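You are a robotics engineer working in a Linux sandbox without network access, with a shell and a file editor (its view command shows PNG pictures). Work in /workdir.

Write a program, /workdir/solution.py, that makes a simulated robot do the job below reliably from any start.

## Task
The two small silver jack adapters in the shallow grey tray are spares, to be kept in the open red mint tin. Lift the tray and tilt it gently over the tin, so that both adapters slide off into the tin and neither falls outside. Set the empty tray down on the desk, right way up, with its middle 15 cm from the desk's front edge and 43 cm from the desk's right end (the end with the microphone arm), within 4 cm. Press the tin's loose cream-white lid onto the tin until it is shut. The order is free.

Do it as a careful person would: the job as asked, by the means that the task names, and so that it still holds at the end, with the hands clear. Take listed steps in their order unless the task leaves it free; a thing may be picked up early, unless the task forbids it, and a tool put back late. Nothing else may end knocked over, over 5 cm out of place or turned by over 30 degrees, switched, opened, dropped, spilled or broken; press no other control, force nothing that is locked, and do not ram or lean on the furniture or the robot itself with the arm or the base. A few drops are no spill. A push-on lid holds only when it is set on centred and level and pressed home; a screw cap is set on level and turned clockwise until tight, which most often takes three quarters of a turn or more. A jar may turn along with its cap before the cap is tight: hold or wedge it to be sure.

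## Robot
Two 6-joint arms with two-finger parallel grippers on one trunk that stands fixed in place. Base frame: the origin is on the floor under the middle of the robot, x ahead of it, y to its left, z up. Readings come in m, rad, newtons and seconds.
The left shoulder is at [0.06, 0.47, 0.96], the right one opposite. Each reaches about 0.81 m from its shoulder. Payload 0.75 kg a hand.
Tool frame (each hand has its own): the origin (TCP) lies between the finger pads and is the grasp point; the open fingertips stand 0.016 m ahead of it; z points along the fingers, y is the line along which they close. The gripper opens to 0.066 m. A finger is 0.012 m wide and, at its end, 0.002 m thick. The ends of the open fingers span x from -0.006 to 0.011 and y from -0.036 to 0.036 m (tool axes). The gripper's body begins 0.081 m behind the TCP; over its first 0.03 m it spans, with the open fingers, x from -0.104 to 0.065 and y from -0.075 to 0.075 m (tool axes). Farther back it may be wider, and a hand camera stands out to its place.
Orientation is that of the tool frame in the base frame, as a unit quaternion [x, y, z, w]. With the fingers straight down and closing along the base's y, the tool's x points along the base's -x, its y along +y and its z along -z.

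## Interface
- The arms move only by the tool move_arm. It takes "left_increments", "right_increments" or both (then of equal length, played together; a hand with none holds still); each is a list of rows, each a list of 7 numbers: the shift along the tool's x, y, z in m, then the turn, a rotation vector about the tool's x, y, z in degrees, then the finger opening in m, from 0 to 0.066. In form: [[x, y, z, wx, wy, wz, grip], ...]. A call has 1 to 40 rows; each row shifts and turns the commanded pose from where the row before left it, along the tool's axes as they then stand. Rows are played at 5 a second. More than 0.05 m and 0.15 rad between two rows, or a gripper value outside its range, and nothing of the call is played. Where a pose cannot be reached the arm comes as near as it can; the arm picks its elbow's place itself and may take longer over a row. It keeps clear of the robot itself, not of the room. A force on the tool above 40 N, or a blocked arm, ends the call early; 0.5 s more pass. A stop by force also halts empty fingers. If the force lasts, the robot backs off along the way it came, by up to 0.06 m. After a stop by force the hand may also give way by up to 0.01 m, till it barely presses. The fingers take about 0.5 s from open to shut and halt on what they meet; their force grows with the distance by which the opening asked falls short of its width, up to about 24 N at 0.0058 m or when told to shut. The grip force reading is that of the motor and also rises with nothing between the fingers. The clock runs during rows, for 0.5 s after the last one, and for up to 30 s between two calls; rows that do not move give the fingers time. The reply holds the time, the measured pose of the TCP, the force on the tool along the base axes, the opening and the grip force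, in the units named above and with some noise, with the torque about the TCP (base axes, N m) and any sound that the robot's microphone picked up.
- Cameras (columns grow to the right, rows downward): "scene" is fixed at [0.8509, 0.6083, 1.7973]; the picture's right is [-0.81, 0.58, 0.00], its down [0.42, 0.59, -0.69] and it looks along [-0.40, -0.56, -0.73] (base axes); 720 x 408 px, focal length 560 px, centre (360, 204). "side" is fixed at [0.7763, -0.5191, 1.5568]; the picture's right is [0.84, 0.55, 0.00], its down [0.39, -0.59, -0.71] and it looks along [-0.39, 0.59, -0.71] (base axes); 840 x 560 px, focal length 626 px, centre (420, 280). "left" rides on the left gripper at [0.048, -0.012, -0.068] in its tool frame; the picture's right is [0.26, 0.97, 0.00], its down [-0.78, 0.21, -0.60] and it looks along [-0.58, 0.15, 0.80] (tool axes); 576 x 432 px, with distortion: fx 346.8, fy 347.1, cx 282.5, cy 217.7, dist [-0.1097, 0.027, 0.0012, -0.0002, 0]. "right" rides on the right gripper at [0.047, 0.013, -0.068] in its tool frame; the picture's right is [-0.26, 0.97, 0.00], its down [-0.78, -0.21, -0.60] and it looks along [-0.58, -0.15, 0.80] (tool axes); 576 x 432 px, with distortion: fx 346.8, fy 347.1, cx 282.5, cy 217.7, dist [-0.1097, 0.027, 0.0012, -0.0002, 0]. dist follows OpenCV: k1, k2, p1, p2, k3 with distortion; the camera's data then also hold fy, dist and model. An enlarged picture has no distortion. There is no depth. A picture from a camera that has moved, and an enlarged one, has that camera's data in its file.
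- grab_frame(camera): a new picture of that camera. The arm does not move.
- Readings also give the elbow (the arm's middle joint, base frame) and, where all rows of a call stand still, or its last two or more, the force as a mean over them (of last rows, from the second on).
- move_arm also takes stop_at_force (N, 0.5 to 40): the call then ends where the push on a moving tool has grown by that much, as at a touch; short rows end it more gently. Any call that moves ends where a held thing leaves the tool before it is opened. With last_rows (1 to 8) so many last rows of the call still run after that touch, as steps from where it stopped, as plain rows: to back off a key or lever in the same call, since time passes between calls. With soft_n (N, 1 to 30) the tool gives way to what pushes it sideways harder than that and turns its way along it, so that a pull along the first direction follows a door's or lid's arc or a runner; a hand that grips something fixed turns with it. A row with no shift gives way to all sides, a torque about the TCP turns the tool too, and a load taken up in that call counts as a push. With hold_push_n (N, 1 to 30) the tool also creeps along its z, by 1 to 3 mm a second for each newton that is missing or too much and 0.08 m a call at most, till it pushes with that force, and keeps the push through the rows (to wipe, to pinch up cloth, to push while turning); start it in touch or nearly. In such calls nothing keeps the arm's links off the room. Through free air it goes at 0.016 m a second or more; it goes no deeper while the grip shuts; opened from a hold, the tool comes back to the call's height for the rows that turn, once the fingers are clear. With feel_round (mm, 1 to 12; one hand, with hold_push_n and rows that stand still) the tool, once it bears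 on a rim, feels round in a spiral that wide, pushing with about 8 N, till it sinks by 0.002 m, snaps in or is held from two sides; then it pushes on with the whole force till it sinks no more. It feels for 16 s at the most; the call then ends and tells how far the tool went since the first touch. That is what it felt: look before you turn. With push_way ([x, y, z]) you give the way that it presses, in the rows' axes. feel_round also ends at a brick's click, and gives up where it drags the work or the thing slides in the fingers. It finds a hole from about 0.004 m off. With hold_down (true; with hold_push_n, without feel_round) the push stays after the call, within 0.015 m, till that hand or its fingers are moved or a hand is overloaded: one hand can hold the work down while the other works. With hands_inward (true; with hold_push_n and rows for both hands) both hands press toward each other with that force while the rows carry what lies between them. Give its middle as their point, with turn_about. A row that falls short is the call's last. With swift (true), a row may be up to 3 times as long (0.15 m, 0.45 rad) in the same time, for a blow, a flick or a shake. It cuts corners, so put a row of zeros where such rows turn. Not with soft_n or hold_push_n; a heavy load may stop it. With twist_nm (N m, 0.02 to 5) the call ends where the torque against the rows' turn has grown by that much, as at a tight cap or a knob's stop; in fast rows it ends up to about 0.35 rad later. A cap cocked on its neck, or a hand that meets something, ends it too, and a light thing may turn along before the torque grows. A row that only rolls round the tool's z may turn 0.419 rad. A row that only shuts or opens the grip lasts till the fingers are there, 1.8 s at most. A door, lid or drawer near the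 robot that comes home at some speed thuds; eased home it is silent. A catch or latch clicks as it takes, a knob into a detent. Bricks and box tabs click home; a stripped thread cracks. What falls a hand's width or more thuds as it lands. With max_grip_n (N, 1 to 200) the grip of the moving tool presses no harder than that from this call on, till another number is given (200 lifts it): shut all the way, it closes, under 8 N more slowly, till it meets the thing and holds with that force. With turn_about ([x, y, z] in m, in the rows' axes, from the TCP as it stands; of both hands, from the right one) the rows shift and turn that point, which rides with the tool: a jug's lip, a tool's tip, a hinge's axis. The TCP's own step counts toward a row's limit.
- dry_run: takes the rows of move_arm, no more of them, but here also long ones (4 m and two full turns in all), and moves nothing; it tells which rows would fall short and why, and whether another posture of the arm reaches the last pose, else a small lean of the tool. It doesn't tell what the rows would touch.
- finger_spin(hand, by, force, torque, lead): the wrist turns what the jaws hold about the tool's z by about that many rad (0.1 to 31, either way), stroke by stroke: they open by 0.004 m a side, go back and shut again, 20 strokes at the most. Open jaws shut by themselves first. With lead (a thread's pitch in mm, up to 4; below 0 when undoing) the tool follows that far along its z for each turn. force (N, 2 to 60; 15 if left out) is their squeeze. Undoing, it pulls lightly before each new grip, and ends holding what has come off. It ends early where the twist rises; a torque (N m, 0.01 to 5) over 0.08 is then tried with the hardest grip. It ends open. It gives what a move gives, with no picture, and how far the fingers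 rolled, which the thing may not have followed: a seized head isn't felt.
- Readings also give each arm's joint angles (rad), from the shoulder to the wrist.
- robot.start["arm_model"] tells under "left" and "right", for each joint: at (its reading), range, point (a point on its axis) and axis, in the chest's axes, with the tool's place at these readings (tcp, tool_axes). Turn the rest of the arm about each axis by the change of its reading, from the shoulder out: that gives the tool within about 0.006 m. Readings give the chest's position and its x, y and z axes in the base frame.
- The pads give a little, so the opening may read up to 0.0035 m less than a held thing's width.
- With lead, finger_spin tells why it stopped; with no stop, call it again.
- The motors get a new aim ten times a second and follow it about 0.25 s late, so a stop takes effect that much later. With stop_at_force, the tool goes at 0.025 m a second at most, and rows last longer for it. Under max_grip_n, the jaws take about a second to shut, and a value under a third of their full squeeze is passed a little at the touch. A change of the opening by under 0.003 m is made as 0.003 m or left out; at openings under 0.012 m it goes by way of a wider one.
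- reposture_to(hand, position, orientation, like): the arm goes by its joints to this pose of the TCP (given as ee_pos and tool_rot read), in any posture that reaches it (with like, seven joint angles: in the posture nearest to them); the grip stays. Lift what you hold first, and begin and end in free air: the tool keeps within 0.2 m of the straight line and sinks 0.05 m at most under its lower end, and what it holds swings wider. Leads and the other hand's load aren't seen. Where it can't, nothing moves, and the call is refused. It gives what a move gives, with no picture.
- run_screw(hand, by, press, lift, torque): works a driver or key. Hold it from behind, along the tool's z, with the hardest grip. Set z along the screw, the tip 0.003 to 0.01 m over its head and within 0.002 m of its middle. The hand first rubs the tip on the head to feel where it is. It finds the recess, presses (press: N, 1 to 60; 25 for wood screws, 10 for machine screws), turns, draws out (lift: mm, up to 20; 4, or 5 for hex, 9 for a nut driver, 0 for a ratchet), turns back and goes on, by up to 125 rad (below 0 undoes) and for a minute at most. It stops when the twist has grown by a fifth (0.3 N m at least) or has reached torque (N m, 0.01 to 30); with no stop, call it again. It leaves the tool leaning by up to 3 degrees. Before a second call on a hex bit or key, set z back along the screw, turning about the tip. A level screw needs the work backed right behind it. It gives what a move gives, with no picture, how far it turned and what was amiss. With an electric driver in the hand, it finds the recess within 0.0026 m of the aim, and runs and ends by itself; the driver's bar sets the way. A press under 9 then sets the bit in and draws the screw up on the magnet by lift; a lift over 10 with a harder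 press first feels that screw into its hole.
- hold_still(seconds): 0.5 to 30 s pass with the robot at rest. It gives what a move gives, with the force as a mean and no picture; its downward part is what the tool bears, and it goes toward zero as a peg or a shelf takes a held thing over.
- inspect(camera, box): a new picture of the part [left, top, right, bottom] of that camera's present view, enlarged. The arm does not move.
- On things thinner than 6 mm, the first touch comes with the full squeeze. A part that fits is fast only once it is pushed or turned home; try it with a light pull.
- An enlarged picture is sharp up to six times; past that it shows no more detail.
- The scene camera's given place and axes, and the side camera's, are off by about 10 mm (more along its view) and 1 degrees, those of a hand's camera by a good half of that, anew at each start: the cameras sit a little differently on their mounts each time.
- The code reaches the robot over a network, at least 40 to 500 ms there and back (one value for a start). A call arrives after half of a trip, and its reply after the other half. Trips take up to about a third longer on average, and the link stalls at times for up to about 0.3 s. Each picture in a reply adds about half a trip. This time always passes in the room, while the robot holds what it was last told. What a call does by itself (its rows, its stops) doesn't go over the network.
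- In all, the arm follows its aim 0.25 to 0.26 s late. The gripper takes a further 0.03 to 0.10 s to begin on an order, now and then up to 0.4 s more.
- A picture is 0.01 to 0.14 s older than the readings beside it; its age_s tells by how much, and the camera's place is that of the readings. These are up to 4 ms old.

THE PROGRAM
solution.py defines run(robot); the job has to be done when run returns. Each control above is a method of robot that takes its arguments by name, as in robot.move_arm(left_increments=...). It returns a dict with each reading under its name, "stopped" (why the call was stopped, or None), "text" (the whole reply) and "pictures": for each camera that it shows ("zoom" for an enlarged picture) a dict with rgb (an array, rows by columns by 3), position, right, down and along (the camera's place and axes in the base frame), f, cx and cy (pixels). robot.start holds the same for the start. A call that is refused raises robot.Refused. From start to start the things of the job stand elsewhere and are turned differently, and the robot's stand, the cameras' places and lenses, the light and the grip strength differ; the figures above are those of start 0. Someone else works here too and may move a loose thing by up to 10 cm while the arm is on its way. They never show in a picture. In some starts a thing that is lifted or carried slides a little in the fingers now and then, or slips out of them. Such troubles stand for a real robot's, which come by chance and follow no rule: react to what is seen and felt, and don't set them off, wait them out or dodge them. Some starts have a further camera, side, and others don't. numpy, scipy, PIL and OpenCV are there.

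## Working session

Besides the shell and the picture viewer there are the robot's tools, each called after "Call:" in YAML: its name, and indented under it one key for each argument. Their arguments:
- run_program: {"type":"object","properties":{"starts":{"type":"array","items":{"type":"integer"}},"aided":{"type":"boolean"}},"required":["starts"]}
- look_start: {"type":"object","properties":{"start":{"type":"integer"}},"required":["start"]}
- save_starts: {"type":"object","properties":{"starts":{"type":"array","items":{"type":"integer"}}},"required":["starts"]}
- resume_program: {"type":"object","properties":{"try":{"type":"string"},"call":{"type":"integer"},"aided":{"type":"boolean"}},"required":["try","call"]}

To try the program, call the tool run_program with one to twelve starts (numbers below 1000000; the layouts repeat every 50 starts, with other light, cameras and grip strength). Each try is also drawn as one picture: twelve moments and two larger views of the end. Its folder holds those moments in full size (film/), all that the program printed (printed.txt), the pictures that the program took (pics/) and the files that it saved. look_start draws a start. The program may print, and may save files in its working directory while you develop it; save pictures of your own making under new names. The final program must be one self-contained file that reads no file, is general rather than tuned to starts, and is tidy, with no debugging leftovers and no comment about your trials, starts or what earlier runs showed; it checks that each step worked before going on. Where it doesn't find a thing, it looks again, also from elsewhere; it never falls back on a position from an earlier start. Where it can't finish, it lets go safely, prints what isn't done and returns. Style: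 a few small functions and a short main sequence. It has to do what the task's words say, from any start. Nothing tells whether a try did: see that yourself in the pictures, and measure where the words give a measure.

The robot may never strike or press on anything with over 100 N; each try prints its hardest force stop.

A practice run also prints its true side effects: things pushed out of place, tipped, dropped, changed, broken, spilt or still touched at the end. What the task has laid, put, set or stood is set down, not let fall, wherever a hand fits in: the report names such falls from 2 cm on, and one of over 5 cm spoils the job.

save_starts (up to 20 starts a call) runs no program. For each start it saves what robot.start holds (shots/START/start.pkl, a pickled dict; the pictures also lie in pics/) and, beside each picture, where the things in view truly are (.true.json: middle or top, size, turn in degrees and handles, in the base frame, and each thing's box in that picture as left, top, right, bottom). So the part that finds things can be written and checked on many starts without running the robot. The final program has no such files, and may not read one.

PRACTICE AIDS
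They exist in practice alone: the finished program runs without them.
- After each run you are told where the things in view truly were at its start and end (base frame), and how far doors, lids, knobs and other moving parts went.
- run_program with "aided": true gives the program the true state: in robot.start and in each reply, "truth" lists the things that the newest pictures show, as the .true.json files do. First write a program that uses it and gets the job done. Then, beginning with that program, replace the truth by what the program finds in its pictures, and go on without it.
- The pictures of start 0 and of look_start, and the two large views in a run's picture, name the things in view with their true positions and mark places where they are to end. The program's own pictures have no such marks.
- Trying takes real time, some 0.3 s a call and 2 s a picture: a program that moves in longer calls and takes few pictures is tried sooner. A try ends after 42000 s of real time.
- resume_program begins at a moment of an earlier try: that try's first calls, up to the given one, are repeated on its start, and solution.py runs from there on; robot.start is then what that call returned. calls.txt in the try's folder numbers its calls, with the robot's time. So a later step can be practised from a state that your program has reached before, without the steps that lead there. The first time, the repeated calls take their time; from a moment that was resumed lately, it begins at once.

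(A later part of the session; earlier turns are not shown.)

View /workdir/v/a.png

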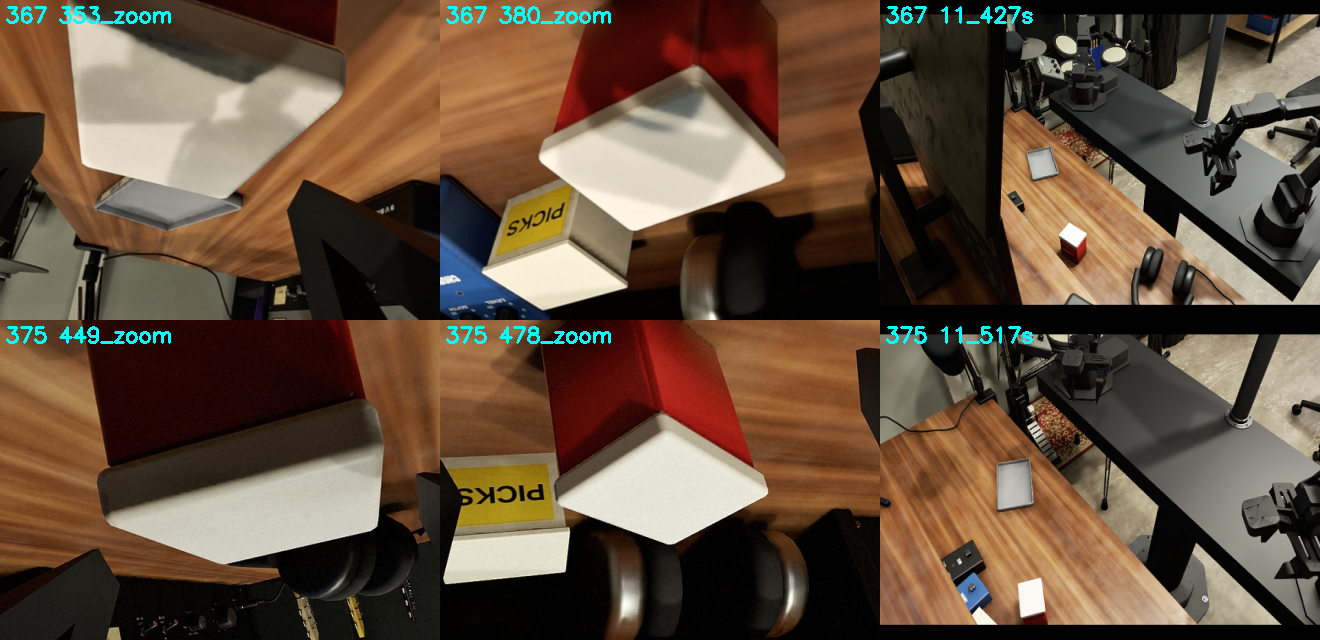

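View /workdir/runs/091_start369/film.png

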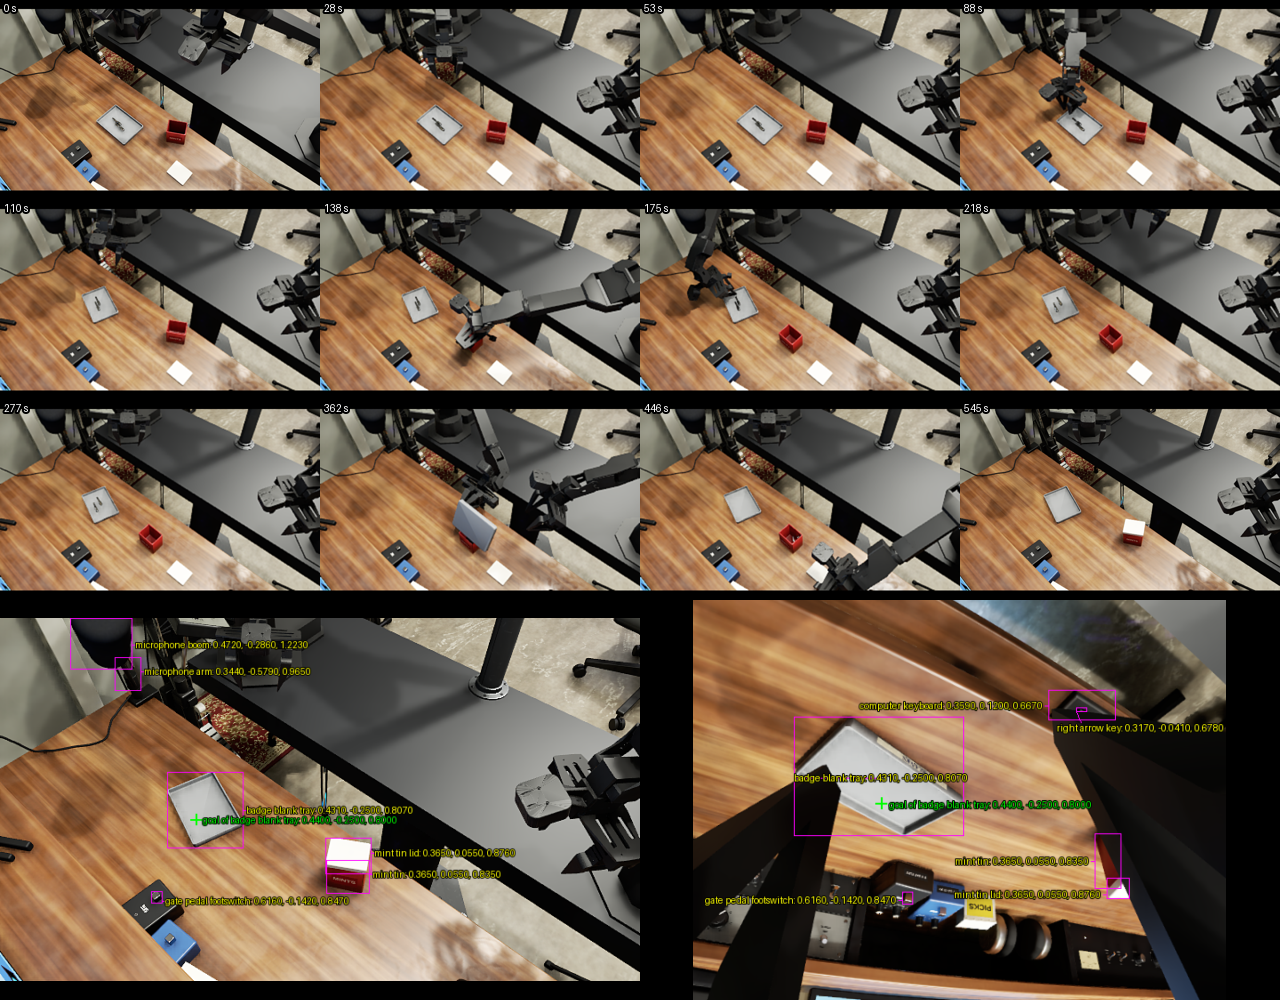

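View /workdir/runs/091_start372/film.png

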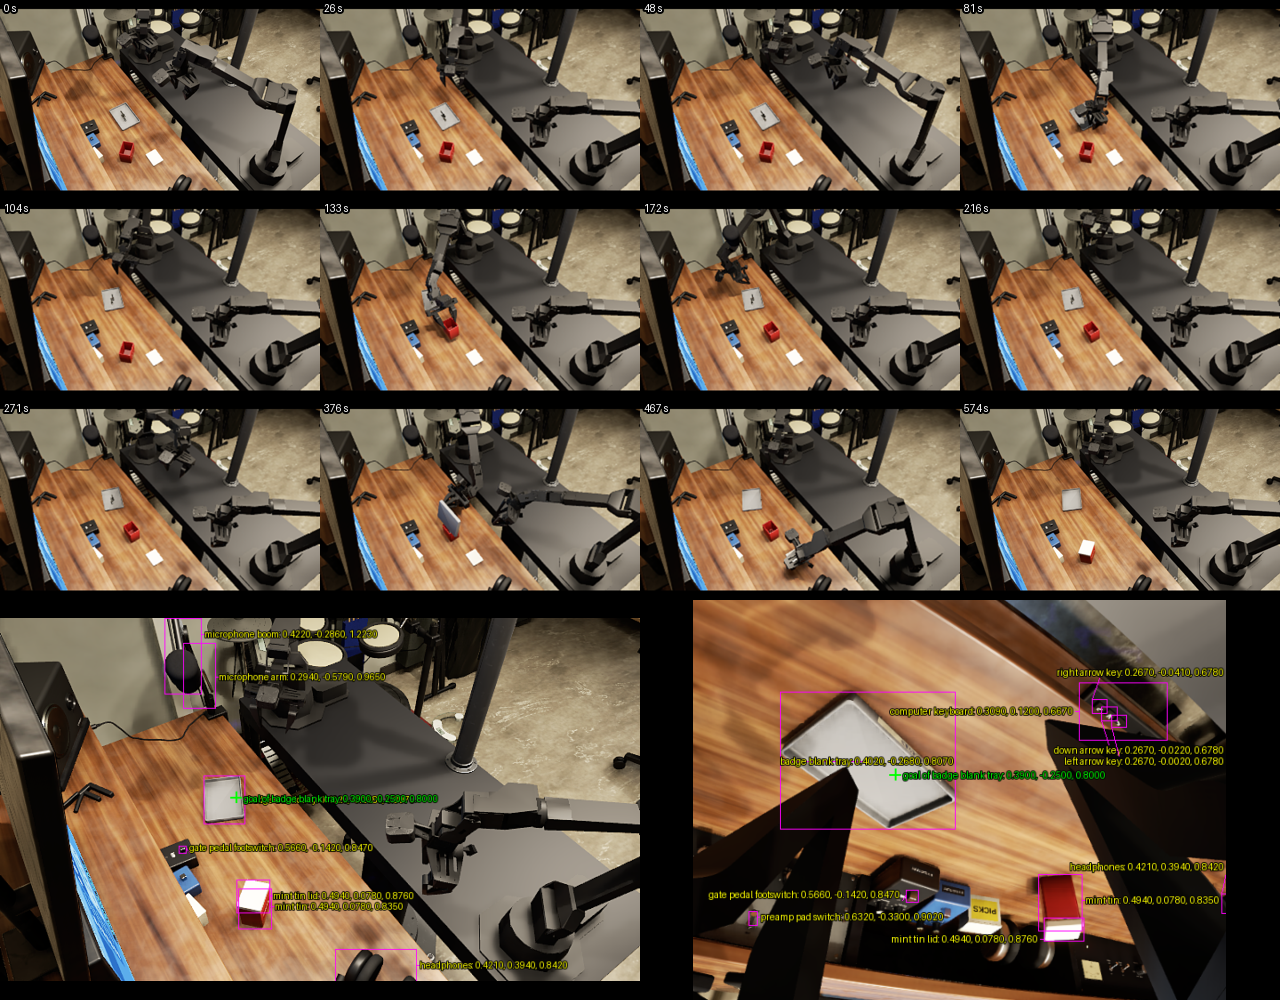

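Call:
run_program:
  starts: [379,380,381,382,383,385,386,387,388,389,390,391]

```text
start 379: the program ran to its end; ended at 665 s after 409 calls; force stops 0; side effects: none; picture: runs/092_start379/film.png
truly, at the start (base frame, m): badge blank tray middle [0.45, -0.18, 0.807], turned -90.0 degrees; mint tin middle [0.534, -0.026, 0.835], turned -110.0 degrees; jack adapter middle [0.45, -0.196, 0.809], turned -90.0 degrees; jack adapter middle [0.459, -0.171, 0.809], turned -90.0 degrees; studio desk top [0.47, -0.01, 0.8], turned -90.0 degrees; microphone boom middle [0.472, -0.336, 1.223], turned to 45.0 degrees (shut -5.0, open 45.0); mint tin lid middle [0.45, 0.1, 0.806], turned -90.0 degrees; headphones middle [0.471, 0.345, 0.842], turned -70.0 degrees; gate pedal footswitch middle [0.616, -0.192, 0.847], slid to -0.0 (shut 0.0, open 0.004); chorus pedal footswitch middle [0.646, -0.117, 0.847], slid to -0.0 (shut 0.0, open 0.004)
truly, at the end (base frame, m): badge blank tray middle [0.463, -0.296, 0.807], turned -114.0 degrees; mint tin middle [0.539, -0.036, 0.835], turned -111.0 degrees; jack adapter middle [0.526, -0.038, 0.816], turned 75.0 degrees; jack adapter middle [0.529, -0.03, 0.808], turned -104.0 degrees; studio desk top [0.47, -0.01, 0.8], turned -90.0 degrees; headphones middle [0.471, 0.345, 0.842], turned -70.0 degrees; right arrow key middle [0.317, -0.091, 0.678], slid to -0.0 (shut 0.0, open 0.002); microphone boom middle [0.472, -0.336, 1.223], turned to 45.0 degrees (shut -5.0, open 45.0); down arrow key middle [0.317, -0.072, 0.678], slid to -0.0 (shut 0.0, open 0.002); headphone lead middle [0.445, 0.523, 0.808]; up arrow key middle [0.337, -0.072, 0.678], slid to -0.0 (shut 0.0, open 0.002); microphone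 arm middle [0.345, -0.629, 0.965], turned to -20.0 degrees (shut -20.0, open 80.0); left arrow key middle [0.317, -0.052, 0.678], slid to -0.0 (shut 0.0, open 0.002); mint tin lid middle [0.539, -0.036, 0.876], turned -110.0 degrees; right shift key middle [0.341, -0.006, 0.678], slid to -0.0 (shut 0.0, open 0.002); right control key middle [0.317, 0.004, 0.678], slid to -0.0 (shut 0.0, open 0.002)
truly, parts that move: microphone boom turns from -5 (shut) to 45 (open) degrees: 45 at the start, 45 to 45 on the way, 45 at the end; gate pedal footswitch slides from 0 (shut) to 4 (open) mm: -0 at the start, -0 to -0 on the way, -0 at the end; chorus pedal footswitch slides from 0 (shut) to 4 (open) mm: -0 at the start, -0 to -0 on the way, -0 at the end; right arrow key slides from 0 (shut) to 2 (open) mm: -0 at the start, -0 to -0 on the way, -0 at the end; down arrow key slides from 0 (shut) to 2 (open) mm: -0 at the start, -0 to -0 on the way, -0 at the end; left arrow key slides from 0 (shut) to 2 (open) mm: -0 at the start, -0 to -0 on the way, -0 at the end; up arrow key slides from 0 (shut) to 2 (open) mm: -0 at the start, -0 to -0 on the way, -0 at the end; right alt key slides from 0 (shut) to 2 (open) mm: -0 at the start, -0 to -0 on the way, -0 at the end
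Trouble: the adapters are not both seen in the tin.
All steps are done, but the adapters could not both be made out in the tin.

start 380: the program ran to its end; ended at 510 s after 401 calls; force stops 0; side effects: none; picture: runs/092_start380/film.png
truly, at the start (base frame, m): badge blank tray middle [0.4, -0.13, 0.807], turned -90.0 degrees; mint tin middle [0.47, 0.031, 0.835], turned -11.0 degrees; jack adapter middle [0.4, -0.146, 0.809], turned -90.0 degrees; jack adapter middle [0.409, -0.121, 0.809], turned -90.0 degrees; studio desk top [0.42, 0.04, 0.8], turned -90.0 degrees; microphone boom middle [0.422, -0.286, 1.223], turned to 45.0 degrees (shut -5.0, open 45.0); mint tin lid middle [0.4, 0.15, 0.806], turned -90.0 degrees; headphones middle [0.421, 0.394, 0.842], turned -70.0 degrees; gate pedal footswitch middle [0.566, -0.142, 0.847], slid to -0.0 (shut 0.0, open 0.004); pick box lid middle [0.62, 0.015, 0.849], turned -78.0 degrees; chorus pedal footswitch middle [0.596, -0.067, 0.847], slid to -0.0 (shut 0.0, open 0.004)
truly, at the end (base frame, m): badge blank tray middle [0.389, -0.26, 0.807], turned -115.0 degrees; mint tin middle [0.473, 0.027, 0.835], turned -11.0 degrees; jack adapter middle [0.479, 0.041, 0.808], turned 172.0 degrees; jack adapter middle [0.469, 0.025, 0.808], turned -22.0 degrees; studio desk top [0.42, 0.04, 0.8], turned -90.0 degrees; headphones middle [0.421, 0.394, 0.842], turned -70.0 degrees; microphone arm middle [0.294, -0.579, 0.965], turned to -20.0 degrees (shut -20.0, open 80.0); microphone boom middle [0.422, -0.286, 1.223], turned to 45.0 degrees (shut -5.0, open 45.0); headphone lead middle [0.396, 0.573, 0.808]; mint tin lid middle [0.473, 0.027, 0.876], turned -10.0 degrees;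 right arrow key middle [0.267, -0.041, 0.678], slid to -0.0 (shut 0.0, open 0.002); gate pedal footswitch middle [0.566, -0.142, 0.847], slid to -0.0 (shut 0.0, open 0.004); computer keyboard middle [0.309, 0.12, 0.667], turned -90.0 degrees; preamp phantom switch middle [0.632, -0.285, 0.902], turned to -0.0 degrees (shut 0.0, open 38.0); preamp power switch middle [0.632, -0.24, 0.911], turned to 38.0 degrees (shut 0.0, open 38.0); preamp pad switch middle [0.632, -0.33, 0.902], turned to -0.0 degrees (shut 0.0, open 38.0)
truly, parts that move: microphone boom turns from -5 (shut) to 45 (open) degrees: 45 at the start, 45 to 45 on the way, 45 at the end; gate pedal footswitch slides from 0 (shut) to 4 (open) mm: -0 at the start, -0 to -0 on the way, -0 at the end; chorus pedal footswitch slides from 0 (shut) to 4 (open) mm: -0 at the start, -0 to -0 on the way, -0 at the end; microphone arm turns from -20 (shut) to 80 (open) degrees: -20 at the start, -20 to -20 on the way, -20 at the end; function key slides from 0 (shut) to 2 (open) mm: -0 at the start, -0 to -0 on the way, -0 at the end; left alt key slides from 0 (shut) to 2 (open) mm: -0 at the start, -0 to -0 on the way, -0 at the end; space bar slides from 0 (shut) to 2 (open) mm: -0 at the start, -0 to -0 on the way, -0 at the end; left control key slides from 0 (shut) to 2 (open) mm: -0 at the start, -0 to -0 on the way, -0 at the end
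Trouble: the right arm has stopped in row 6 (right hand): the held thing left the tool; the commanded pose is now the measured one.
The job is done.

start 381: the program ran to its end; ended at 425 s after 318 calls; force stops 0; side effects: none; picture: runs/092_start381/film.png
truly, at the start (base frame, m): badge blank tray middle [0.5, -0.18, 0.807], turned -90.0 degrees; mint tin middle [0.582, 0.093, 0.835], turned -54.0 degrees; jack adapter middle [0.5, -0.196, 0.809], turned -90.0 degrees; jack adapter middle [0.509, -0.171, 0.809], turned -90.0 degrees; studio desk top [0.52, -0.01, 0.8], turned -90.0 degrees; microphone boom middle [0.522, -0.336, 1.223], turned to 45.0 degrees (shut -5.0, open 45.0); mint tin lid middle [0.5, 0.1, 0.806], turned -90.0 degrees; headphones middle [0.521, 0.344, 0.842], turned -70.0 degrees
truly, at the end (base frame, m): badge blank tray middle [0.478, -0.288, 0.807], turned -115.0 degrees; mint tin middle [0.585, 0.094, 0.835], turned -55.0 degrees; jack adapter middle [0.594, 0.105, 0.808], turned 115.0 degrees; jack adapter middle [0.582, 0.085, 0.808], turned 127.0 degrees; studio desk top [0.52, -0.01, 0.8], turned -90.0 degrees; headphones middle [0.521, 0.344, 0.842], turned -70.0 degrees; right arrow key middle [0.367, -0.091, 0.678], slid to -0.0 (shut 0.0, open 0.002); microphone arm middle [0.394, -0.629, 0.965], turned to -20.0 degrees (shut -20.0, open 80.0); down arrow key middle [0.367, -0.072, 0.678], slid to -0.0 (shut 0.0, open 0.002); headphone lead middle [0.496, 0.523, 0.808]; up arrow key middle [0.387, -0.072, 0.678], slid to -0.0 (shut 0.0, open 0.002); microphone boom middle [0.522, -0.336, 1.223], turned to 45.0 degrees (shut -5.0, open 45.0); left arrow key middle [0.367, -0.052, 0.678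], slid to -0.0 (shut 0.0, open 0.002); computer mouse middle [0.44, -0.48, 0.679], turned -98.0 degrees; mint tin lid middle [0.585, 0.094, 0.876], turned -54.0 degrees; right shift key middle [0.391, -0.006, 0.678], slid to -0.0 (shut 0.0, open 0.002)
truly, parts that move: microphone boom turns from -5 (shut) to 45 (open) degrees: 45 at the start, 45 to 45 on the way, 45 at the end; left alt key slides from 0 (shut) to 2 (open) mm: -0 at the start, -0 to -0 on the way, -0 at the end; left control key slides from 0 (shut) to 2 (open) mm: -0 at the start, -0 to -0 on the way, -0 at the end; function key slides from 0 (shut) to 2 (open) mm: -0 at the start, -0 to -0 on the way, -0 at the end; space bar slides from 0 (shut) to 2 (open) mm: -0 at the start, -0 to -0 on the way, -0 at the end; right alt key slides from 0 (shut) to 2 (open) mm: -0 at the start, -0 to -0 on the way, -0 at the end; right arrow key slides from 0 (shut) to 2 (open) mm: -0 at the start, -0 to -0 on the way, -0 at the end; microphone arm turns from -20 (shut) to 80 (open) degrees: -20 at the start, -20 to -20 on the way, -20 at the end
The job is done.

start 382: the program ran to its end; ended at 420 s after 351 calls; force stops 0; side effects: none; picture: runs/092_start382/film.png
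truly, at the start (base frame, m): badge blank tray middle [0.5, -0.13, 0.807], turned -90.0 degrees; mint tin middle [0.406, 0.085, 0.835], turned 125.0 degrees; jack adapter middle [0.5, -0.146, 0.809], turned -90.0 degrees; jack adapter middle [0.509, -0.121, 0.809], turned -90.0 degrees; studio desk top [0.52, 0.04, 0.8], turned -90.0 degrees; microphone boom middle [0.522, -0.286, 1.223], turned to 45.0 degrees (shut -5.0, open 45.0); mint tin lid middle [0.5, 0.15, 0.806], turned -90.0 degrees
truly, at the end (base frame, m): badge blank tray middle [0.484, -0.249, 0.807], turned -113.0 degrees; mint tin middle [0.398, 0.089, 0.835], turned 124.0 degrees; jack adapter middle [0.39, 0.08, 0.814], turned 138.0 degrees; jack adapter middle [0.386, 0.107, 0.819], turned -138.0 degrees; studio desk top [0.52, 0.04, 0.8], turned -90.0 degrees; mint tin lid middle [0.398, 0.089, 0.876], turned -56.0 degrees; headphones middle [0.521, 0.394, 0.842], turned -70.0 degrees; microphone arm middle [0.394, -0.579, 0.965], turned to -20.0 degrees (shut -20.0, open 80.0); computer mouse middle [0.44, -0.43, 0.679], turned -98.0 degrees; microphone boom middle [0.522, -0.286, 1.223], turned to 45.0 degrees (shut -5.0, open 45.0); right arrow key middle [0.367, -0.041, 0.678], slid to -0.0 (shut 0.0, open 0.002); down arrow key middle [0.367, -0.022, 0.678], slid to -0.0 (shut 0.0, open 0.002); right alt key middle [0.367, 0.084, 0.678], slid to -0.0 (shut 0.0, open 0.002); up arrow key middle [0.387, -0.022, 0.678], slid to -0.0 (shut 0.0, open 0.002); computer keyboard middle [0.409, 0.12, 0.667], turned -90.0 degrees; left arrow key middle [0.367, -0.002, 0.678], slid to -0.0 (shut 0.0, open 0.002)
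truly, parts that move: microphone boom turns from -5 (shut) to 45 (open) degrees: 45 at the start, 45 to 45 on the way, 45 at the end; microphone arm turns from -20 (shut) to 80 (open) degrees: -20 at the start, -20 to -20 on the way, -20 at the end; function key slides from 0 (shut) to 2 (open) mm: -0 at the start, -0 to -0 on the way, -0 at the end; space bar slides from 0 (shut) to 2 (open) mm: -0 at the start, -0 to -0 on the way, -0 at the end; left alt key slides from 0 (shut) to 2 (open) mm: -0 at the start, -0 to -0 on the way, -0 at the end; left control key slides from 0 (shut) to 2 (open) mm: -0 at the start, -0 to -0 on the way, -0 at the end; right alt key slides from 0 (shut) to 2 (open) mm: -0 at the start, -0 to -0 on the way, -0 at the end; right control key slides from 0 (shut) to 2 (open) mm: -0 at the start, -0 to -0 on the way, -0 at the end
The job is done.

start 383: the program ran to its end; ended at 478 s after 330 calls; force stops 0; side effects: none; picture: runs/092_start383/film.png
truly, at the start (base frame, m): badge blank tray middle [0.45, -0.08, 0.807], turned -90.0 degrees; mint tin middle [0.404, 0.107, 0.835], turned -16.0 degrees; jack adapter middle [0.45, -0.096, 0.809], turned -90.0 degrees; jack adapter middle [0.459, -0.071, 0.809], turned -90.0 degrees; studio desk top [0.47, 0.09, 0.8], turned -90.0 degrees; microphone boom middle [0.472, -0.236, 1.223], turned to 45.0 degrees (shut -5.0, open 45.0); mint tin lid middle [0.45, 0.2, 0.806], turned -90.0 degrees; headphones middle [0.471, 0.445, 0.842], turned -70.0 degrees; gate pedal footswitch middle [0.616, -0.092, 0.847], slid to -0.0 (shut 0.0, open 0.004)
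truly, at the end (base frame, m): badge blank tray middle [0.431, -0.201, 0.807], turned -110.0 degrees; mint tin middle [0.397, 0.106, 0.835], turned -16.0 degrees; jack adapter middle [0.392, 0.094, 0.808], turned 174.0 degrees; jack adapter middle [0.394, 0.111, 0.808], turned 158.0 degrees; studio desk top [0.47, 0.09, 0.8], turned -90.0 degrees; microphone arm middle [0.345, -0.529, 0.965], turned to -20.0 degrees (shut -20.0, open 80.0); mint tin lid middle [0.397, 0.106, 0.876], turned -16.0 degrees; headphones middle [0.471, 0.445, 0.842], turned -70.0 degrees; computer mouse middle [0.39, -0.38, 0.679], turned -98.0 degrees; microphone boom middle [0.472, -0.236, 1.223], turned to 45.0 degrees (shut -5.0, open 45.0); computer keyboard middle [0.359, 0.17, 0.667], turned -90.0 degrees; vocal microphone lead middle [0.498, -0.558, 0.824]; headphone lead middle [0.445, 0.623, 0.808]
truly, parts that move: microphone boom turns from -5 (shut) to 45 (open) degrees: 45 at the start, 45 to 45 on the way, 45 at the end; gate pedal footswitch slides from 0 (shut) to 4 (open) mm: -0 at the start, -0 to -0 on the way, -0 at the end; microphone arm turns from -20 (shut) to 80 (open) degrees: -20 at the start, -20 to -20 on the way, -20 at the end; space bar slides from 0 (shut) to 2 (open) mm: -0 at the start, -0 to -0 on the way, -0 at the end; m key slides from 0 (shut) to 2 (open) mm: -0 at the start, -0 to -0 on the way, -0 at the end; n key slides from 0 (shut) to 2 (open) mm: -0 at the start, -0 to -0 on the way, -0 at the end; comma key slides from 0 (shut) to 2 (open) mm: -0 at the start, -0 to -0 on the way, -0 at the end; b key slides from 0 (shut) to 2 (open) mm: -0 at the start, -0 to -0 on the way, -0 at the end
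Trouble: the tin is not seen where it should be.
The job is done.

start 385: the program ran to its end; ended at 412 s after 287 calls; force stops 0; side effects: none; picture: runs/092_start385/film.png
truly, at the start (base frame, m): badge blank tray middle [0.5, -0.18, 0.807], turned -90.0 degrees; mint tin middle [0.412, 0.052, 0.835], turned -95.0 degrees; jack adapter middle [0.5, -0.196, 0.809], turned -90.0 degrees; jack adapter middle [0.509, -0.171, 0.809], turned -90.0 degrees; studio desk top [0.52, -0.01, 0.8], turned -90.0 degrees; microphone boom middle [0.522, -0.336, 1.223], turned to 45.0 degrees (shut -5.0, open 45.0); mint tin lid middle [0.5, 0.1, 0.806], turned -90.0 degrees; headphones middle [0.521, 0.345, 0.842], turned -70.0 degrees
truly, at the end (base frame, m): badge blank tray middle [0.475, -0.307, 0.807], turned -118.0 degrees; mint tin middle [0.407, 0.057, 0.835], turned -96.0 degrees; jack adapter middle [0.421, 0.05, 0.808], turned 84.0 degrees; jack adapter middle [0.393, 0.056, 0.808], turned 80.0 degrees; studio desk top [0.52, -0.01, 0.8], turned -90.0 degrees; headphones middle [0.521, 0.345, 0.842], turned -70.0 degrees; mint tin lid middle [0.407, 0.057, 0.876], turned -94.0 degrees; right arrow key middle [0.367, -0.091, 0.678], slid to -0.0 (shut 0.0, open 0.002); down arrow key middle [0.367, -0.072, 0.678], slid to -0.0 (shut 0.0, open 0.002); microphone arm middle [0.395, -0.629, 0.965], turned to -20.0 degrees (shut -20.0, open 80.0); up arrow key middle [0.387, -0.072, 0.678], slid to -0.0 (shut 0.0, open 0.002); left arrow key middle [0.367, -0.052, 0.678], slid to -0.0 (shut 0.0, open 0.002); microphone boom middle [0.522, -0.336, 1.223], turned to 45.0 degrees (shut -5.0, open 45.0); space bar middle [0.367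, 0.11, 0.678], slid to -0.0 (shut 0.0, open 0.002); computer mouse middle [0.44, -0.48, 0.679], turned -98.0 degrees; right control key middle [0.367, 0.004, 0.678], slid to -0.0 (shut 0.0, open 0.002)
truly, parts that move: microphone boom turns from -5 (shut) to 45 (open) degrees: 45 at the start, 45 to 45 on the way, 45 at the end; left alt key slides from 0 (shut) to 2 (open) mm: -0 at the start, -0 to -0 on the way, -0 at the end; function key slides from 0 (shut) to 2 (open) mm: -0 at the start, -0 to -0 on the way, -0 at the end; left control key slides from 0 (shut) to 2 (open) mm: -0 at the start, -0 to -0 on the way, -0 at the end; space bar slides from 0 (shut) to 2 (open) mm: -0 at the start, -0 to -0 on the way, -0 at the end; m key slides from 0 (shut) to 2 (open) mm: -0 at the start, -0 to -0 on the way, -0 at the end; comma key slides from 0 (shut) to 2 (open) mm: -0 at the start, -0 to -0 on the way, -0 at the end; full stop key slides from 0 (shut) to 2 (open) mm: -0 at the start, -0 to -0 on the way, -0 at the end
The job is done.

start 386: the program ran to its end; ended at 484 s after 354 calls; force stops 0; side effects: none; picture: runs/092_start386/film.png
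truly, at the start (base frame, m): badge blank tray middle [0.5, -0.08, 0.807], turned -90.0 degrees; mint tin middle [0.565, 0.072, 0.835], turned -153.0 degrees; jack adapter middle [0.5, -0.096, 0.809], turned -90.0 degrees; jack adapter middle [0.509, -0.071, 0.809], turned -90.0 degrees; studio desk top [0.52, 0.09, 0.8], turned -90.0 degrees; microphone boom middle [0.522, -0.236, 1.223], turned to 45.0 degrees (shut -5.0, open 45.0); mint tin lid middle [0.5, 0.2, 0.806], turned -90.0 degrees; headphones middle [0.521, 0.445, 0.842], turned -70.0 degrees
truly, at the end (base frame, m): badge blank tray middle [0.481, -0.213, 0.807], turned -119.0 degrees; mint tin middle [0.569, 0.056, 0.835], turned -156.0 degrees; jack adapter middle [0.568, 0.058, 0.808], turned 33.0 degrees; jack adapter middle [0.563, 0.066, 0.808], turned 32.0 degrees; studio desk top [0.52, 0.09, 0.8], turned -90.0 degrees; microphone arm middle [0.395, -0.529, 0.965], turned to -20.0 degrees (shut -20.0, open 80.0); headphones middle [0.521, 0.445, 0.842], turned -70.0 degrees; computer mouse middle [0.44, -0.38, 0.679], turned -98.0 degrees; microphone boom middle [0.522, -0.236, 1.223], turned to 45.0 degrees (shut -5.0, open 45.0); computer keyboard middle [0.409, 0.17, 0.667], turned -90.0 degrees; mint tin lid middle [0.569, 0.056, 0.876], turned -154.0 degrees; right arrow key middle [0.367, 0.009, 0.678], slid to -0.0 (shut 0.0, open 0.002)
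truly, parts that move: microphone boom turns from -5 (shut) to 45 (open) degrees: 45 at the start, 45 to 45 on the way, 45 at the end; microphone arm turns from -20 (shut) to 80 (open) degrees: -20 at the start, -20 to -20 on the way, -20 at the end; space bar slides from 0 (shut) to 2 (open) mm: -0 at the start, -0 to -0 on the way, -0 at the end; right alt key slides from 0 (shut) to 2 (open) mm: -0 at the start, -0 to -0 on the way, -0 at the end; right control key slides from 0 (shut) to 2 (open) mm: -0 at the start, -0 to -0 on the way, -0 at the end; right shift key slides from 0 (shut) to 2 (open) mm: -0 at the start, -0 to -0 on the way, -0 at the end; left arrow key slides from 0 (shut) to 2 (open) mm: -0 at the start, -0 to -0 on the way, -0 at the end; down arrow key slides from 0 (shut) to 2 (open) mm: -0 at the start, -0 to -0 on the way, -0 at the end
Trouble: the left hand has missed its grasp.
The job is done.

start 387: the program ran to its end; ended at 469 s after 314 calls; force stops 0; side effects: none; picture: runs/092_start387/film.png
truly, at the start (base frame, m): badge blank tray middle [0.45, -0.08, 0.807], turned -90.0 degrees; mint tin middle [0.521, 0.104, 0.835], turned -87.0 degrees; jack adapter middle [0.45, -0.096, 0.809], turned -90.0 degrees; jack adapter middle [0.459, -0.071, 0.809], turned -90.0 degrees; studio desk top [0.47, 0.09, 0.8], turned -90.0 degrees; microphone boom middle [0.472, -0.236, 1.223], turned to 45.0 degrees (shut -5.0, open 45.0); mint tin lid middle [0.45, 0.2, 0.806], turned -90.0 degrees; headphones middle [0.471, 0.445, 0.842], turned -70.0 degrees; gate pedal footswitch middle [0.616, -0.092, 0.847], slid to -0.0 (shut 0.0, open 0.004)
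truly, at the end (base frame, m): badge blank tray middle [0.438, -0.192, 0.807], turned -113.0 degrees; mint tin middle [0.524, 0.1, 0.835], turned -90.0 degrees; jack adapter middle [0.523, 0.107, 0.808], turned -47.0 degrees; jack adapter middle [0.525, 0.089, 0.808], turned 142.0 degrees; studio desk top [0.47, 0.09, 0.8], turned -90.0 degrees; microphone arm middle [0.345, -0.529, 0.965], turned to -20.0 degrees (shut -20.0, open 80.0); headphones middle [0.471, 0.445, 0.842], turned -70.0 degrees; computer mouse middle [0.39, -0.38, 0.679], turned -98.0 degrees; microphone boom middle [0.472, -0.236, 1.223], turned to 45.0 degrees (shut -5.0, open 45.0); mint tin lid middle [0.524, 0.1, 0.876], turned -87.0 degrees; computer keyboard middle [0.359, 0.17, 0.667], turned -90.0 degrees; right arrow key middle [0.317, 0.009, 0.678], slid to -0.0 (shut 0.0, open 0.002); vocal microphone lead middle [0.498, -0.558, 0.824]; left arrow key middle [0.317, 0.048, 0.678], slid to -0.0 (shut 0.0, open 0.002); down arrow key middle [0.317, 0.028, 0.678], slid to -0.0 (shut 0.0, open 0.002); headphone lead middle [0.445, 0.623, 0.808]
truly, parts that move: microphone boom turns from -5 (shut) to 45 (open) degrees: 45 at the start, 45 to 45 on the way, 45 at the end; gate pedal footswitch slides from 0 (shut) to 4 (open) mm: -0 at the start, -0 to -0 on the way, -0 at the end; microphone arm turns from -20 (shut) to 80 (open) degrees: -20 at the start, -20 to -20 on the way, -20 at the end; space bar slides from 0 (shut) to 2 (open) mm: -0 at the start, -0 to -0 on the way, -0 at the end; n key slides from 0 (shut) to 2 (open) mm: -0 at the start, -0 to -0 on the way, -0 at the end; m key slides from 0 (shut) to 2 (open) mm: -0 at the start, -0 to -0 on the way, -0 at the end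; b key slides from 0 (shut) to 2 (open) mm: -0 at the start, -0 to -0 on the way, -0 at the end; comma key slides from 0 (shut) to 2 (open) mm: -0 at the start, -0 to -0 on the way, -0 at the end
The job is done.

start 388: the program ran to its end; ended at 509 s after 367 calls; force stops 0; side effects: none; picture: runs/092_start388/film.png
truly, at the start (base frame, m): badge blank tray middle [0.4, -0.13, 0.807], turned -90.0 degrees; mint tin middle [0.547, 0.079, 0.835], turned -82.0 degrees; jack adapter middle [0.4, -0.146, 0.809], turned -90.0 degrees; jack adapter middle [0.409, -0.121, 0.809], turned -90.0 degrees; studio desk top [0.42, 0.04, 0.8], turned -90.0 degrees; microphone boom middle [0.422, -0.286, 1.223], turned to 45.0 degrees (shut -5.0, open 45.0); mint tin lid middle [0.4, 0.15, 0.806], turned -90.0 degrees; gate pedal footswitch middle [0.566, -0.142, 0.847], slid to -0.0 (shut 0.0, open 0.004); preamp power switch middle [0.632, -0.24, 0.911], turned to 38.0 degrees (shut 0.0, open 38.0); preamp phantom switch middle [0.632, -0.285, 0.902], turned to -0.0 degrees (shut 0.0, open 38.0); chorus pedal footswitch middle [0.596, -0.067, 0.847], slid to -0.0 (shut 0.0, open 0.004); gate pedal middle [0.6, -0.145, 0.82], turned -95.0 degrees; preamp pad switch middle [0.632, -0.33, 0.902], turned to -0.0 degrees (shut 0.0, open 38.0); gate pedal depth knob middle [0.633, -0.163, 0.848], turned to 108.0 degrees (shut 0.0, open 270.0); headphones middle [0.421, 0.394, 0.842], turned -70.0 degrees; gate pedal level knob middle [0.635, -0.133, 0.848], turned to 108.0 degrees (shut 0.0, open 270.0)
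truly, at the end (base frame, m): badge blank tray middle [0.393, -0.274, 0.807], turned -110.0 degrees; mint tin middle [0.532, 0.099, 0.835], turned -85.0 degrees; jack adapter middle [0.521, 0.103, 0.808], turned 110.0 degrees; jack adapter middle [0.538, 0.107, 0.808], turned 124.0 degrees; studio desk top [0.42, 0.04, 0.8], turned -90.0 degrees; headphones middle [0.421, 0.394, 0.842], turned -70.0 degrees; microphone arm middle [0.294, -0.579, 0.965], turned to -20.0 degrees (shut -20.0, open 80.0); microphone boom middle [0.422, -0.286, 1.223], turned to 45.0 degrees (shut -5.0, open 45.0); mint tin lid middle [0.532, 0.099, 0.876], turned -84.0 degrees; right arrow key middle [0.267, -0.041, 0.678], slid to -0.0 (shut 0.0, open 0.002); headphone lead middle [0.396, 0.573, 0.808]; gate pedal footswitch middle [0.566, -0.142, 0.847], slid to -0.0 (shut 0.0, open 0.004); down arrow key middle [0.267, -0.022, 0.678], slid to -0.0 (shut 0.0, open 0.002); computer keyboard middle [0.309, 0.12, 0.667], turned -90.0 degrees; right alt key middle [0.267, 0.084, 0.678], slid to -0.0 (shut 0.0, open 0.002); left arrow key middle [0.267, -0.002, 0.678], slid to -0.0 (shut 0.0, open 0.002)
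truly, parts that move: microphone boom turns from -5 (shut) to 45 (open) degrees: 45 at the start, 45 to 45 on the way, 45 at the end; gate pedal footswitch slides from 0 (shut) to 4 (open) mm: -0 at the start, -0 to -0 on the way, -0 at the end; preamp power switch turns from 0 (shut) to 38 (open) degrees: 38 at the start, 38 to 38 on the way, 38 at the end; preamp phantom switch turns from 0 (shut) to 38 (open) degrees: -0 at the start, -0 to -0 on the way, -0 at the end; chorus pedal footswitch slides from 0 (shut) to 4 (open) mm: -0 at the start, -0 to -0 on the way, -0 at the end; preamp pad switch turns from 0 (shut) to 38 (open) degrees: -0 at the start, -0 to -0 on the way, -0 at the end; gate pedal depth knob turns from 0 (shut) to 270 (open) degrees: 108 at the start, 108 to 108 on the way, 108 at the end; gate pedal level knob turns from 0 (shut) to 270 (open) degrees: 108 at the start, 108 to 108 on the way, 108 at the end
The job is done.

start 389: the program ran to its end; ended at 502 s after 394 calls; force stops 1, the hardest at 40 N; side effects: none; picture: runs/092_start389/film.png
truly, at the start (base frame, m): badge blank tray middle [0.4, -0.13, 0.807], turned -90.0 degrees; mint tin middle [0.392, 0.032, 0.835], turned 87.0 degrees; jack adapter middle [0.4, -0.146, 0.809], turned -90.0 degrees; jack adapter middle [0.409, -0.121, 0.809], turned -90.0 degrees; studio desk top [0.42, 0.04, 0.8], turned -90.0 degrees; microphone boom middle [0.422, -0.285, 1.218], turned to 43.9 degrees (shut -5.0, open 45.0); mint tin lid middle [0.4, 0.15, 0.806], turned -90.0 degrees; gate pedal footswitch middle [0.566, -0.142, 0.847], slid to -0.0 (shut 0.0, open 0.004); headphones middle [0.421, 0.395, 0.842], turned -70.0 degrees; chorus pedal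 footswitch middle [0.596, -0.067, 0.847], slid to -0.0 (shut 0.0, open 0.004); preamp power switch middle [0.632, -0.239, 0.911], turned to 38.0 degrees (shut 0.0, open 38.0)
truly, at the end (base frame, m): badge blank tray middle [0.375, -0.246, 0.807], turned -114.0 degrees; mint tin middle [0.39, 0.039, 0.835], turned 92.0 degrees; jack adapter middle [0.378, 0.044, 0.808], turned 100.0 degrees; jack adapter middle [0.399, 0.039, 0.808], turned 92.0 degrees; studio desk top [0.42, 0.04, 0.8], turned -90.0 degrees; headphones middle [0.421, 0.395, 0.842], turned -70.0 degrees; microphone arm middle [0.295, -0.579, 0.965], turned to -20.0 degrees (shut -20.0, open 80.0); microphone boom middle [0.422, -0.285, 1.218], turned to 43.9 degrees (shut -5.0, open 45.0); mint tin lid middle [0.39, 0.039, 0.876], turned -88.0 degrees; space bar middle [0.267, 0.16, 0.678], slid to -0.0 (shut 0.0, open 0.002); headphone lead middle [0.395, 0.573, 0.808]; right arrow key middle [0.267, -0.041, 0.678], slid to -0.0 (shut 0.0, open 0.002); gate pedal footswitch middle [0.566, -0.142, 0.847], slid to -0.0 (shut 0.0, open 0.004); down arrow key middle [0.267, -0.022, 0.678], slid to -0.0 (shut 0.0, open 0.002); computer keyboard middle [0.309, 0.12, 0.667], turned -90.0 degrees; right alt key middle [0.267, 0.084, 0.678], slid to -0.0 (shut 0.0, open 0.002)
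truly, parts that move: microphone boom turns from -5 (shut) to 45 (open) degrees: 43.9 at the start, 43.9 to 43.9 on the way, 43.9 at the end; gate pedal footswitch slides from 0 (shut) to 4 (open) mm: -0 at the start, -0 to -0 on the way, -0 at the end; chorus pedal footswitch slides from 0 (shut) to 4 (open) mm: -0 at the start, -0 to -0 on the way, -0 at the end; preamp power switch turns from 0 (shut) to 38 (open) degrees: 38 at the start, 38 to 38 on the way, 38 at the end; microphone arm turns from -20 (shut) to 80 (open) degrees: -20 at the start, -20 to -20 on the way, -20 at the end; monitor controller mono switch turns from 0 (shut) to 38 (open) degrees: -0 at the start, -0 to -0 on the way, -0 at the end; function key slides from 0 (shut) to 2 (open) mm: -0 at the start, -0 to -0 on the way, -0 at the end; space bar slides from 0 (shut) to 2 (open) mm: -0 at the start, -0 to -0 on the way, -0 at the end
Trouble: the right arm has stopped in row 1 (right hand): the held thing left the tool; the commanded pose is now the measured one.
Trouble: the tin is not seen where it should be.
Trouble: the left arm has stopped in row 1 (left hand): the force on the tool passed its limit at 40 N (the readings are from after the stop); the commanded pose is now the measured one.
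The job is done.

start 390: the program ran to its end; ended at 395 s after 333 calls; force stops 0; side effects: none; picture: runs/092_start390/film.png
truly, at the start (base frame, m): badge blank tray middle [0.5, -0.18, 0.807], turned -90.0 degrees; mint tin middle [0.408, -0.095, 0.835], turned 86.0 degrees; jack adapter middle [0.5, -0.196, 0.809], turned -90.0 degrees; jack adapter middle [0.509, -0.171, 0.809], turned -90.0 degrees; studio desk top [0.52, -0.01, 0.8], turned -90.0 degrees; microphone boom middle [0.522, -0.336, 1.223], turned to 45.0 degrees (shut -5.0, open 45.0); headphones middle [0.521, 0.345, 0.842], turned -70.0 degrees; headphone lead middle [0.495, 0.523, 0.808]; microphone arm middle [0.395, -0.629, 0.965], turned to -20.0 degrees (shut -20.0, open 80.0); monitor controller source dial middle [0.735, 0.47, 0.867], turned to 0.0 degrees (shut 0.0, open 150.0); monitor controller mute switch middle [0.732, 0.4, 0.868], turned to -0.0 degrees (shut 0.0, open 38.0); monitor controller volume knob middle [0.733, 0.56, 0.862], turned to 108.0 degrees (shut 0.0, open 270.0); monitor controller mono switch middle [0.732, 0.355, 0.868], turned to -0.0 degrees (shut 0.0, open 38.0)
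truly, at the end (base frame, m): badge blank tray middle [0.473, -0.307, 0.807], turned -115.0 degrees; mint tin middle [0.419, -0.098, 0.835], turned 84.0 degrees; jack adapter middle [0.403, -0.098, 0.808], turned 83.0 degrees; jack adapter middle [0.431, -0.103, 0.808], turned 88.0 degrees; studio desk top [0.52, -0.01, 0.8], turned -90.0 degrees; mint tin lid middle [0.419, -0.098, 0.876], turned -95.0 degrees; headphones middle [0.521, 0.345, 0.842], turned -70.0 degrees; right arrow key middle [0.367, -0.091, 0.678], slid to -0.0 (shut 0.0, open 0.002); down arrow key middle [0.367, -0.072, 0.678], slid to -0.0 (shut 0.0, open 0.002); up arrow key middle [0.387, -0.072, 0.678], slid to -0.0 (shut 0.0, open 0.002); left arrow key middle [0.367, -0.052, 0.678], slid to -0.0 (shut 0.0, open 0.002); headphone lead middle [0.495, 0.523, 0.808]; microphone arm middle [0.395, -0.629, 0.965], turned to -20.0 degrees (shut -20.0, open 80.0); microphone boom middle [0.522, -0.336, 1.223], turned to 45.0 degrees (shut -5.0, open 45.0); space bar middle [0.367, 0.11, 0.678], slid to -0.0 (shut 0.0, open 0.002); g key middle [0.412, 0.137, 0.678], slid to -0.0 (shut 0.0, open 0.002)
truly, parts that move: microphone boom turns from -5 (shut) to 45 (open) degrees: 45 at the start, 45 to 45 on the way, 45 at the end; microphone arm turns from -20 (shut) to 80 (open) degrees: -20 at the start, -20 to -20 on the way, -20 at the end; monitor controller source dial turns from 0 (shut) to 150 (open) degrees: 0 at the start, 0 to 0 on the way, 0 at the end; monitor controller mute switch turns from 0 (shut) to 38 (open) degrees: -0 at the start, -0 to -0 on the way, -0 at the end; monitor controller volume knob turns from 0 (shut) to 270 (open) degrees: 108 at the start, 108 to 108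 on the way, 108 at the end; monitor controller mono switch turns from 0 (shut) to 38 (open) degrees: -0 at the start, -0 to -0 on the way, -0 at the end; space bar slides from 0 (shut) to 2 (open) mm: -0 at the start, -0 to -0 on the way, -0 at the end; comma key slides from 0 (shut) to 2 (open) mm: -0 at the start, -0 to -0 on the way, -0 at the end
The job is done.

start 391: the program ran to its end; ended at 503 s after 377 calls; force stops 0; side effects: none; picture: runs/092_start391/film.png
truly, at the start (base frame, m): badge blank tray middle [0.4, -0.13, 0.807], turned -90.0 degrees; mint tin middle [0.514, 0.008, 0.835], turned 41.0 degrees; jack adapter middle [0.4, -0.146, 0.809], turned -90.0 degrees; jack adapter middle [0.409, -0.121, 0.809], turned -90.0 degrees; studio desk top [0.42, 0.04, 0.8], turned -90.0 degrees; microphone boom middle [0.422, -0.286, 1.223], turned to 45.0 degrees (shut -5.0, open 45.0); mint tin lid middle [0.4, 0.15, 0.806], turned -90.0 degrees; gate pedal footswitch middle [0.566, -0.142, 0.847], slid to -0.0 (shut 0.0, open 0.004); preamp power switch middle [0.632, -0.24, 0.911], turned to 38.0 degrees (shut 0.0, open 38.0); preamp phantom switch middle [0.632, -0.285, 0.902], turned to -0.0 degrees (shut 0.0, open 38.0); chorus pedal footswitch middle [0.596, -0.067, 0.847], slid to -0.0 (shut 0.0, open 0.004); headphones middle [0.421, 0.394, 0.842], turned -70.0 degrees; gate pedal middle [0.6, -0.145, 0.82], turned -95.0 degrees; preamp pad switch middle [0.632, -0.33, 0.902], turned to -0.0 degrees (shut 0.0, open 38.0); gate pedal depth knob middle [0.633, -0.163, 0.848], turned to 108.0 degrees (shut 0.0, open 270.0); gate pedal level knob middle [0.635, -0.133, 0.848], turned to 108.0 degrees (shut 0.0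, open 270.0)
truly, at the end (base frame, m): badge blank tray middle [0.373, -0.253, 0.807], turned -117.0 degrees; mint tin middle [0.516, 0.012, 0.835], turned 43.0 degrees; jack adapter middle [0.507, 0.022, 0.808], turned 45.0 degrees; jack adapter middle [0.522, 0.009, 0.808], turned 70.0 degrees; studio desk top [0.42, 0.04, 0.8], turned -90.0 degrees; headphones middle [0.421, 0.394, 0.842], turned -70.0 degrees; microphone arm middle [0.294, -0.579, 0.965], turned to -20.0 degrees (shut -20.0, open 80.0); microphone boom middle [0.422, -0.286, 1.223], turned to 45.0 degrees (shut -5.0, open 45.0); space bar middle [0.267, 0.16, 0.678], slid to -0.0 (shut 0.0, open 0.002); headphone lead middle [0.396, 0.573, 0.808]; right arrow key middle [0.267, -0.041, 0.678], slid to -0.0 (shut 0.0, open 0.002); gate pedal footswitch middle [0.566, -0.142, 0.847], slid to -0.0 (shut 0.0, open 0.004); down arrow key middle [0.267, -0.022, 0.678], slid to -0.0 (shut 0.0, open 0.002); computer keyboard middle [0.309, 0.12, 0.667], turned -90.0 degrees; right alt key middle [0.267, 0.084, 0.678], slid to -0.0 (shut 0.0, open 0.002); left arrow key middle [0.267, -0.002, 0.678], slid to -0.0 (shut 0.0, open 0.002)
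truly, parts that move: microphone boom turns from -5 (shut) to 45 (open) degrees: 45 at the start, 45 to 45 on the way, 45 at the end; gate pedal footswitch slides from 0 (shut) to 4 (open) mm: -0 at the start, -0 to -0 on the way, -0 at the end; preamp power switch turns from 0 (shut) to 38 (open) degrees: 38 at the start, 38 to 38 on the way, 38 at the end; preamp phantom switch turns from 0 (shut) to 38 (open) degrees: -0 at the start, -0 to -0 on the way, -0 at the end; chorus pedal footswitch slides from 0 (shut) to 4 (open) mm: -0 at the start, -0 to -0 on the way, -0 at the end; preamp pad switch turns from 0 (shut) to 38 (open) degrees: -0 at the start, -0 to -0 on the way, -0 at the end; gate pedal depth knob turns from 0 (shut) to 270 (open) degrees: 108 at the start, 108 to 108 on the way, 108 at the end; gate pedal level knob turns from 0 (shut) to 270 (open) degrees: 108 at the start, 108 to 108 on the way, 108 at the end
Trouble: the tin is not seen where it should be.
The job is done.
```

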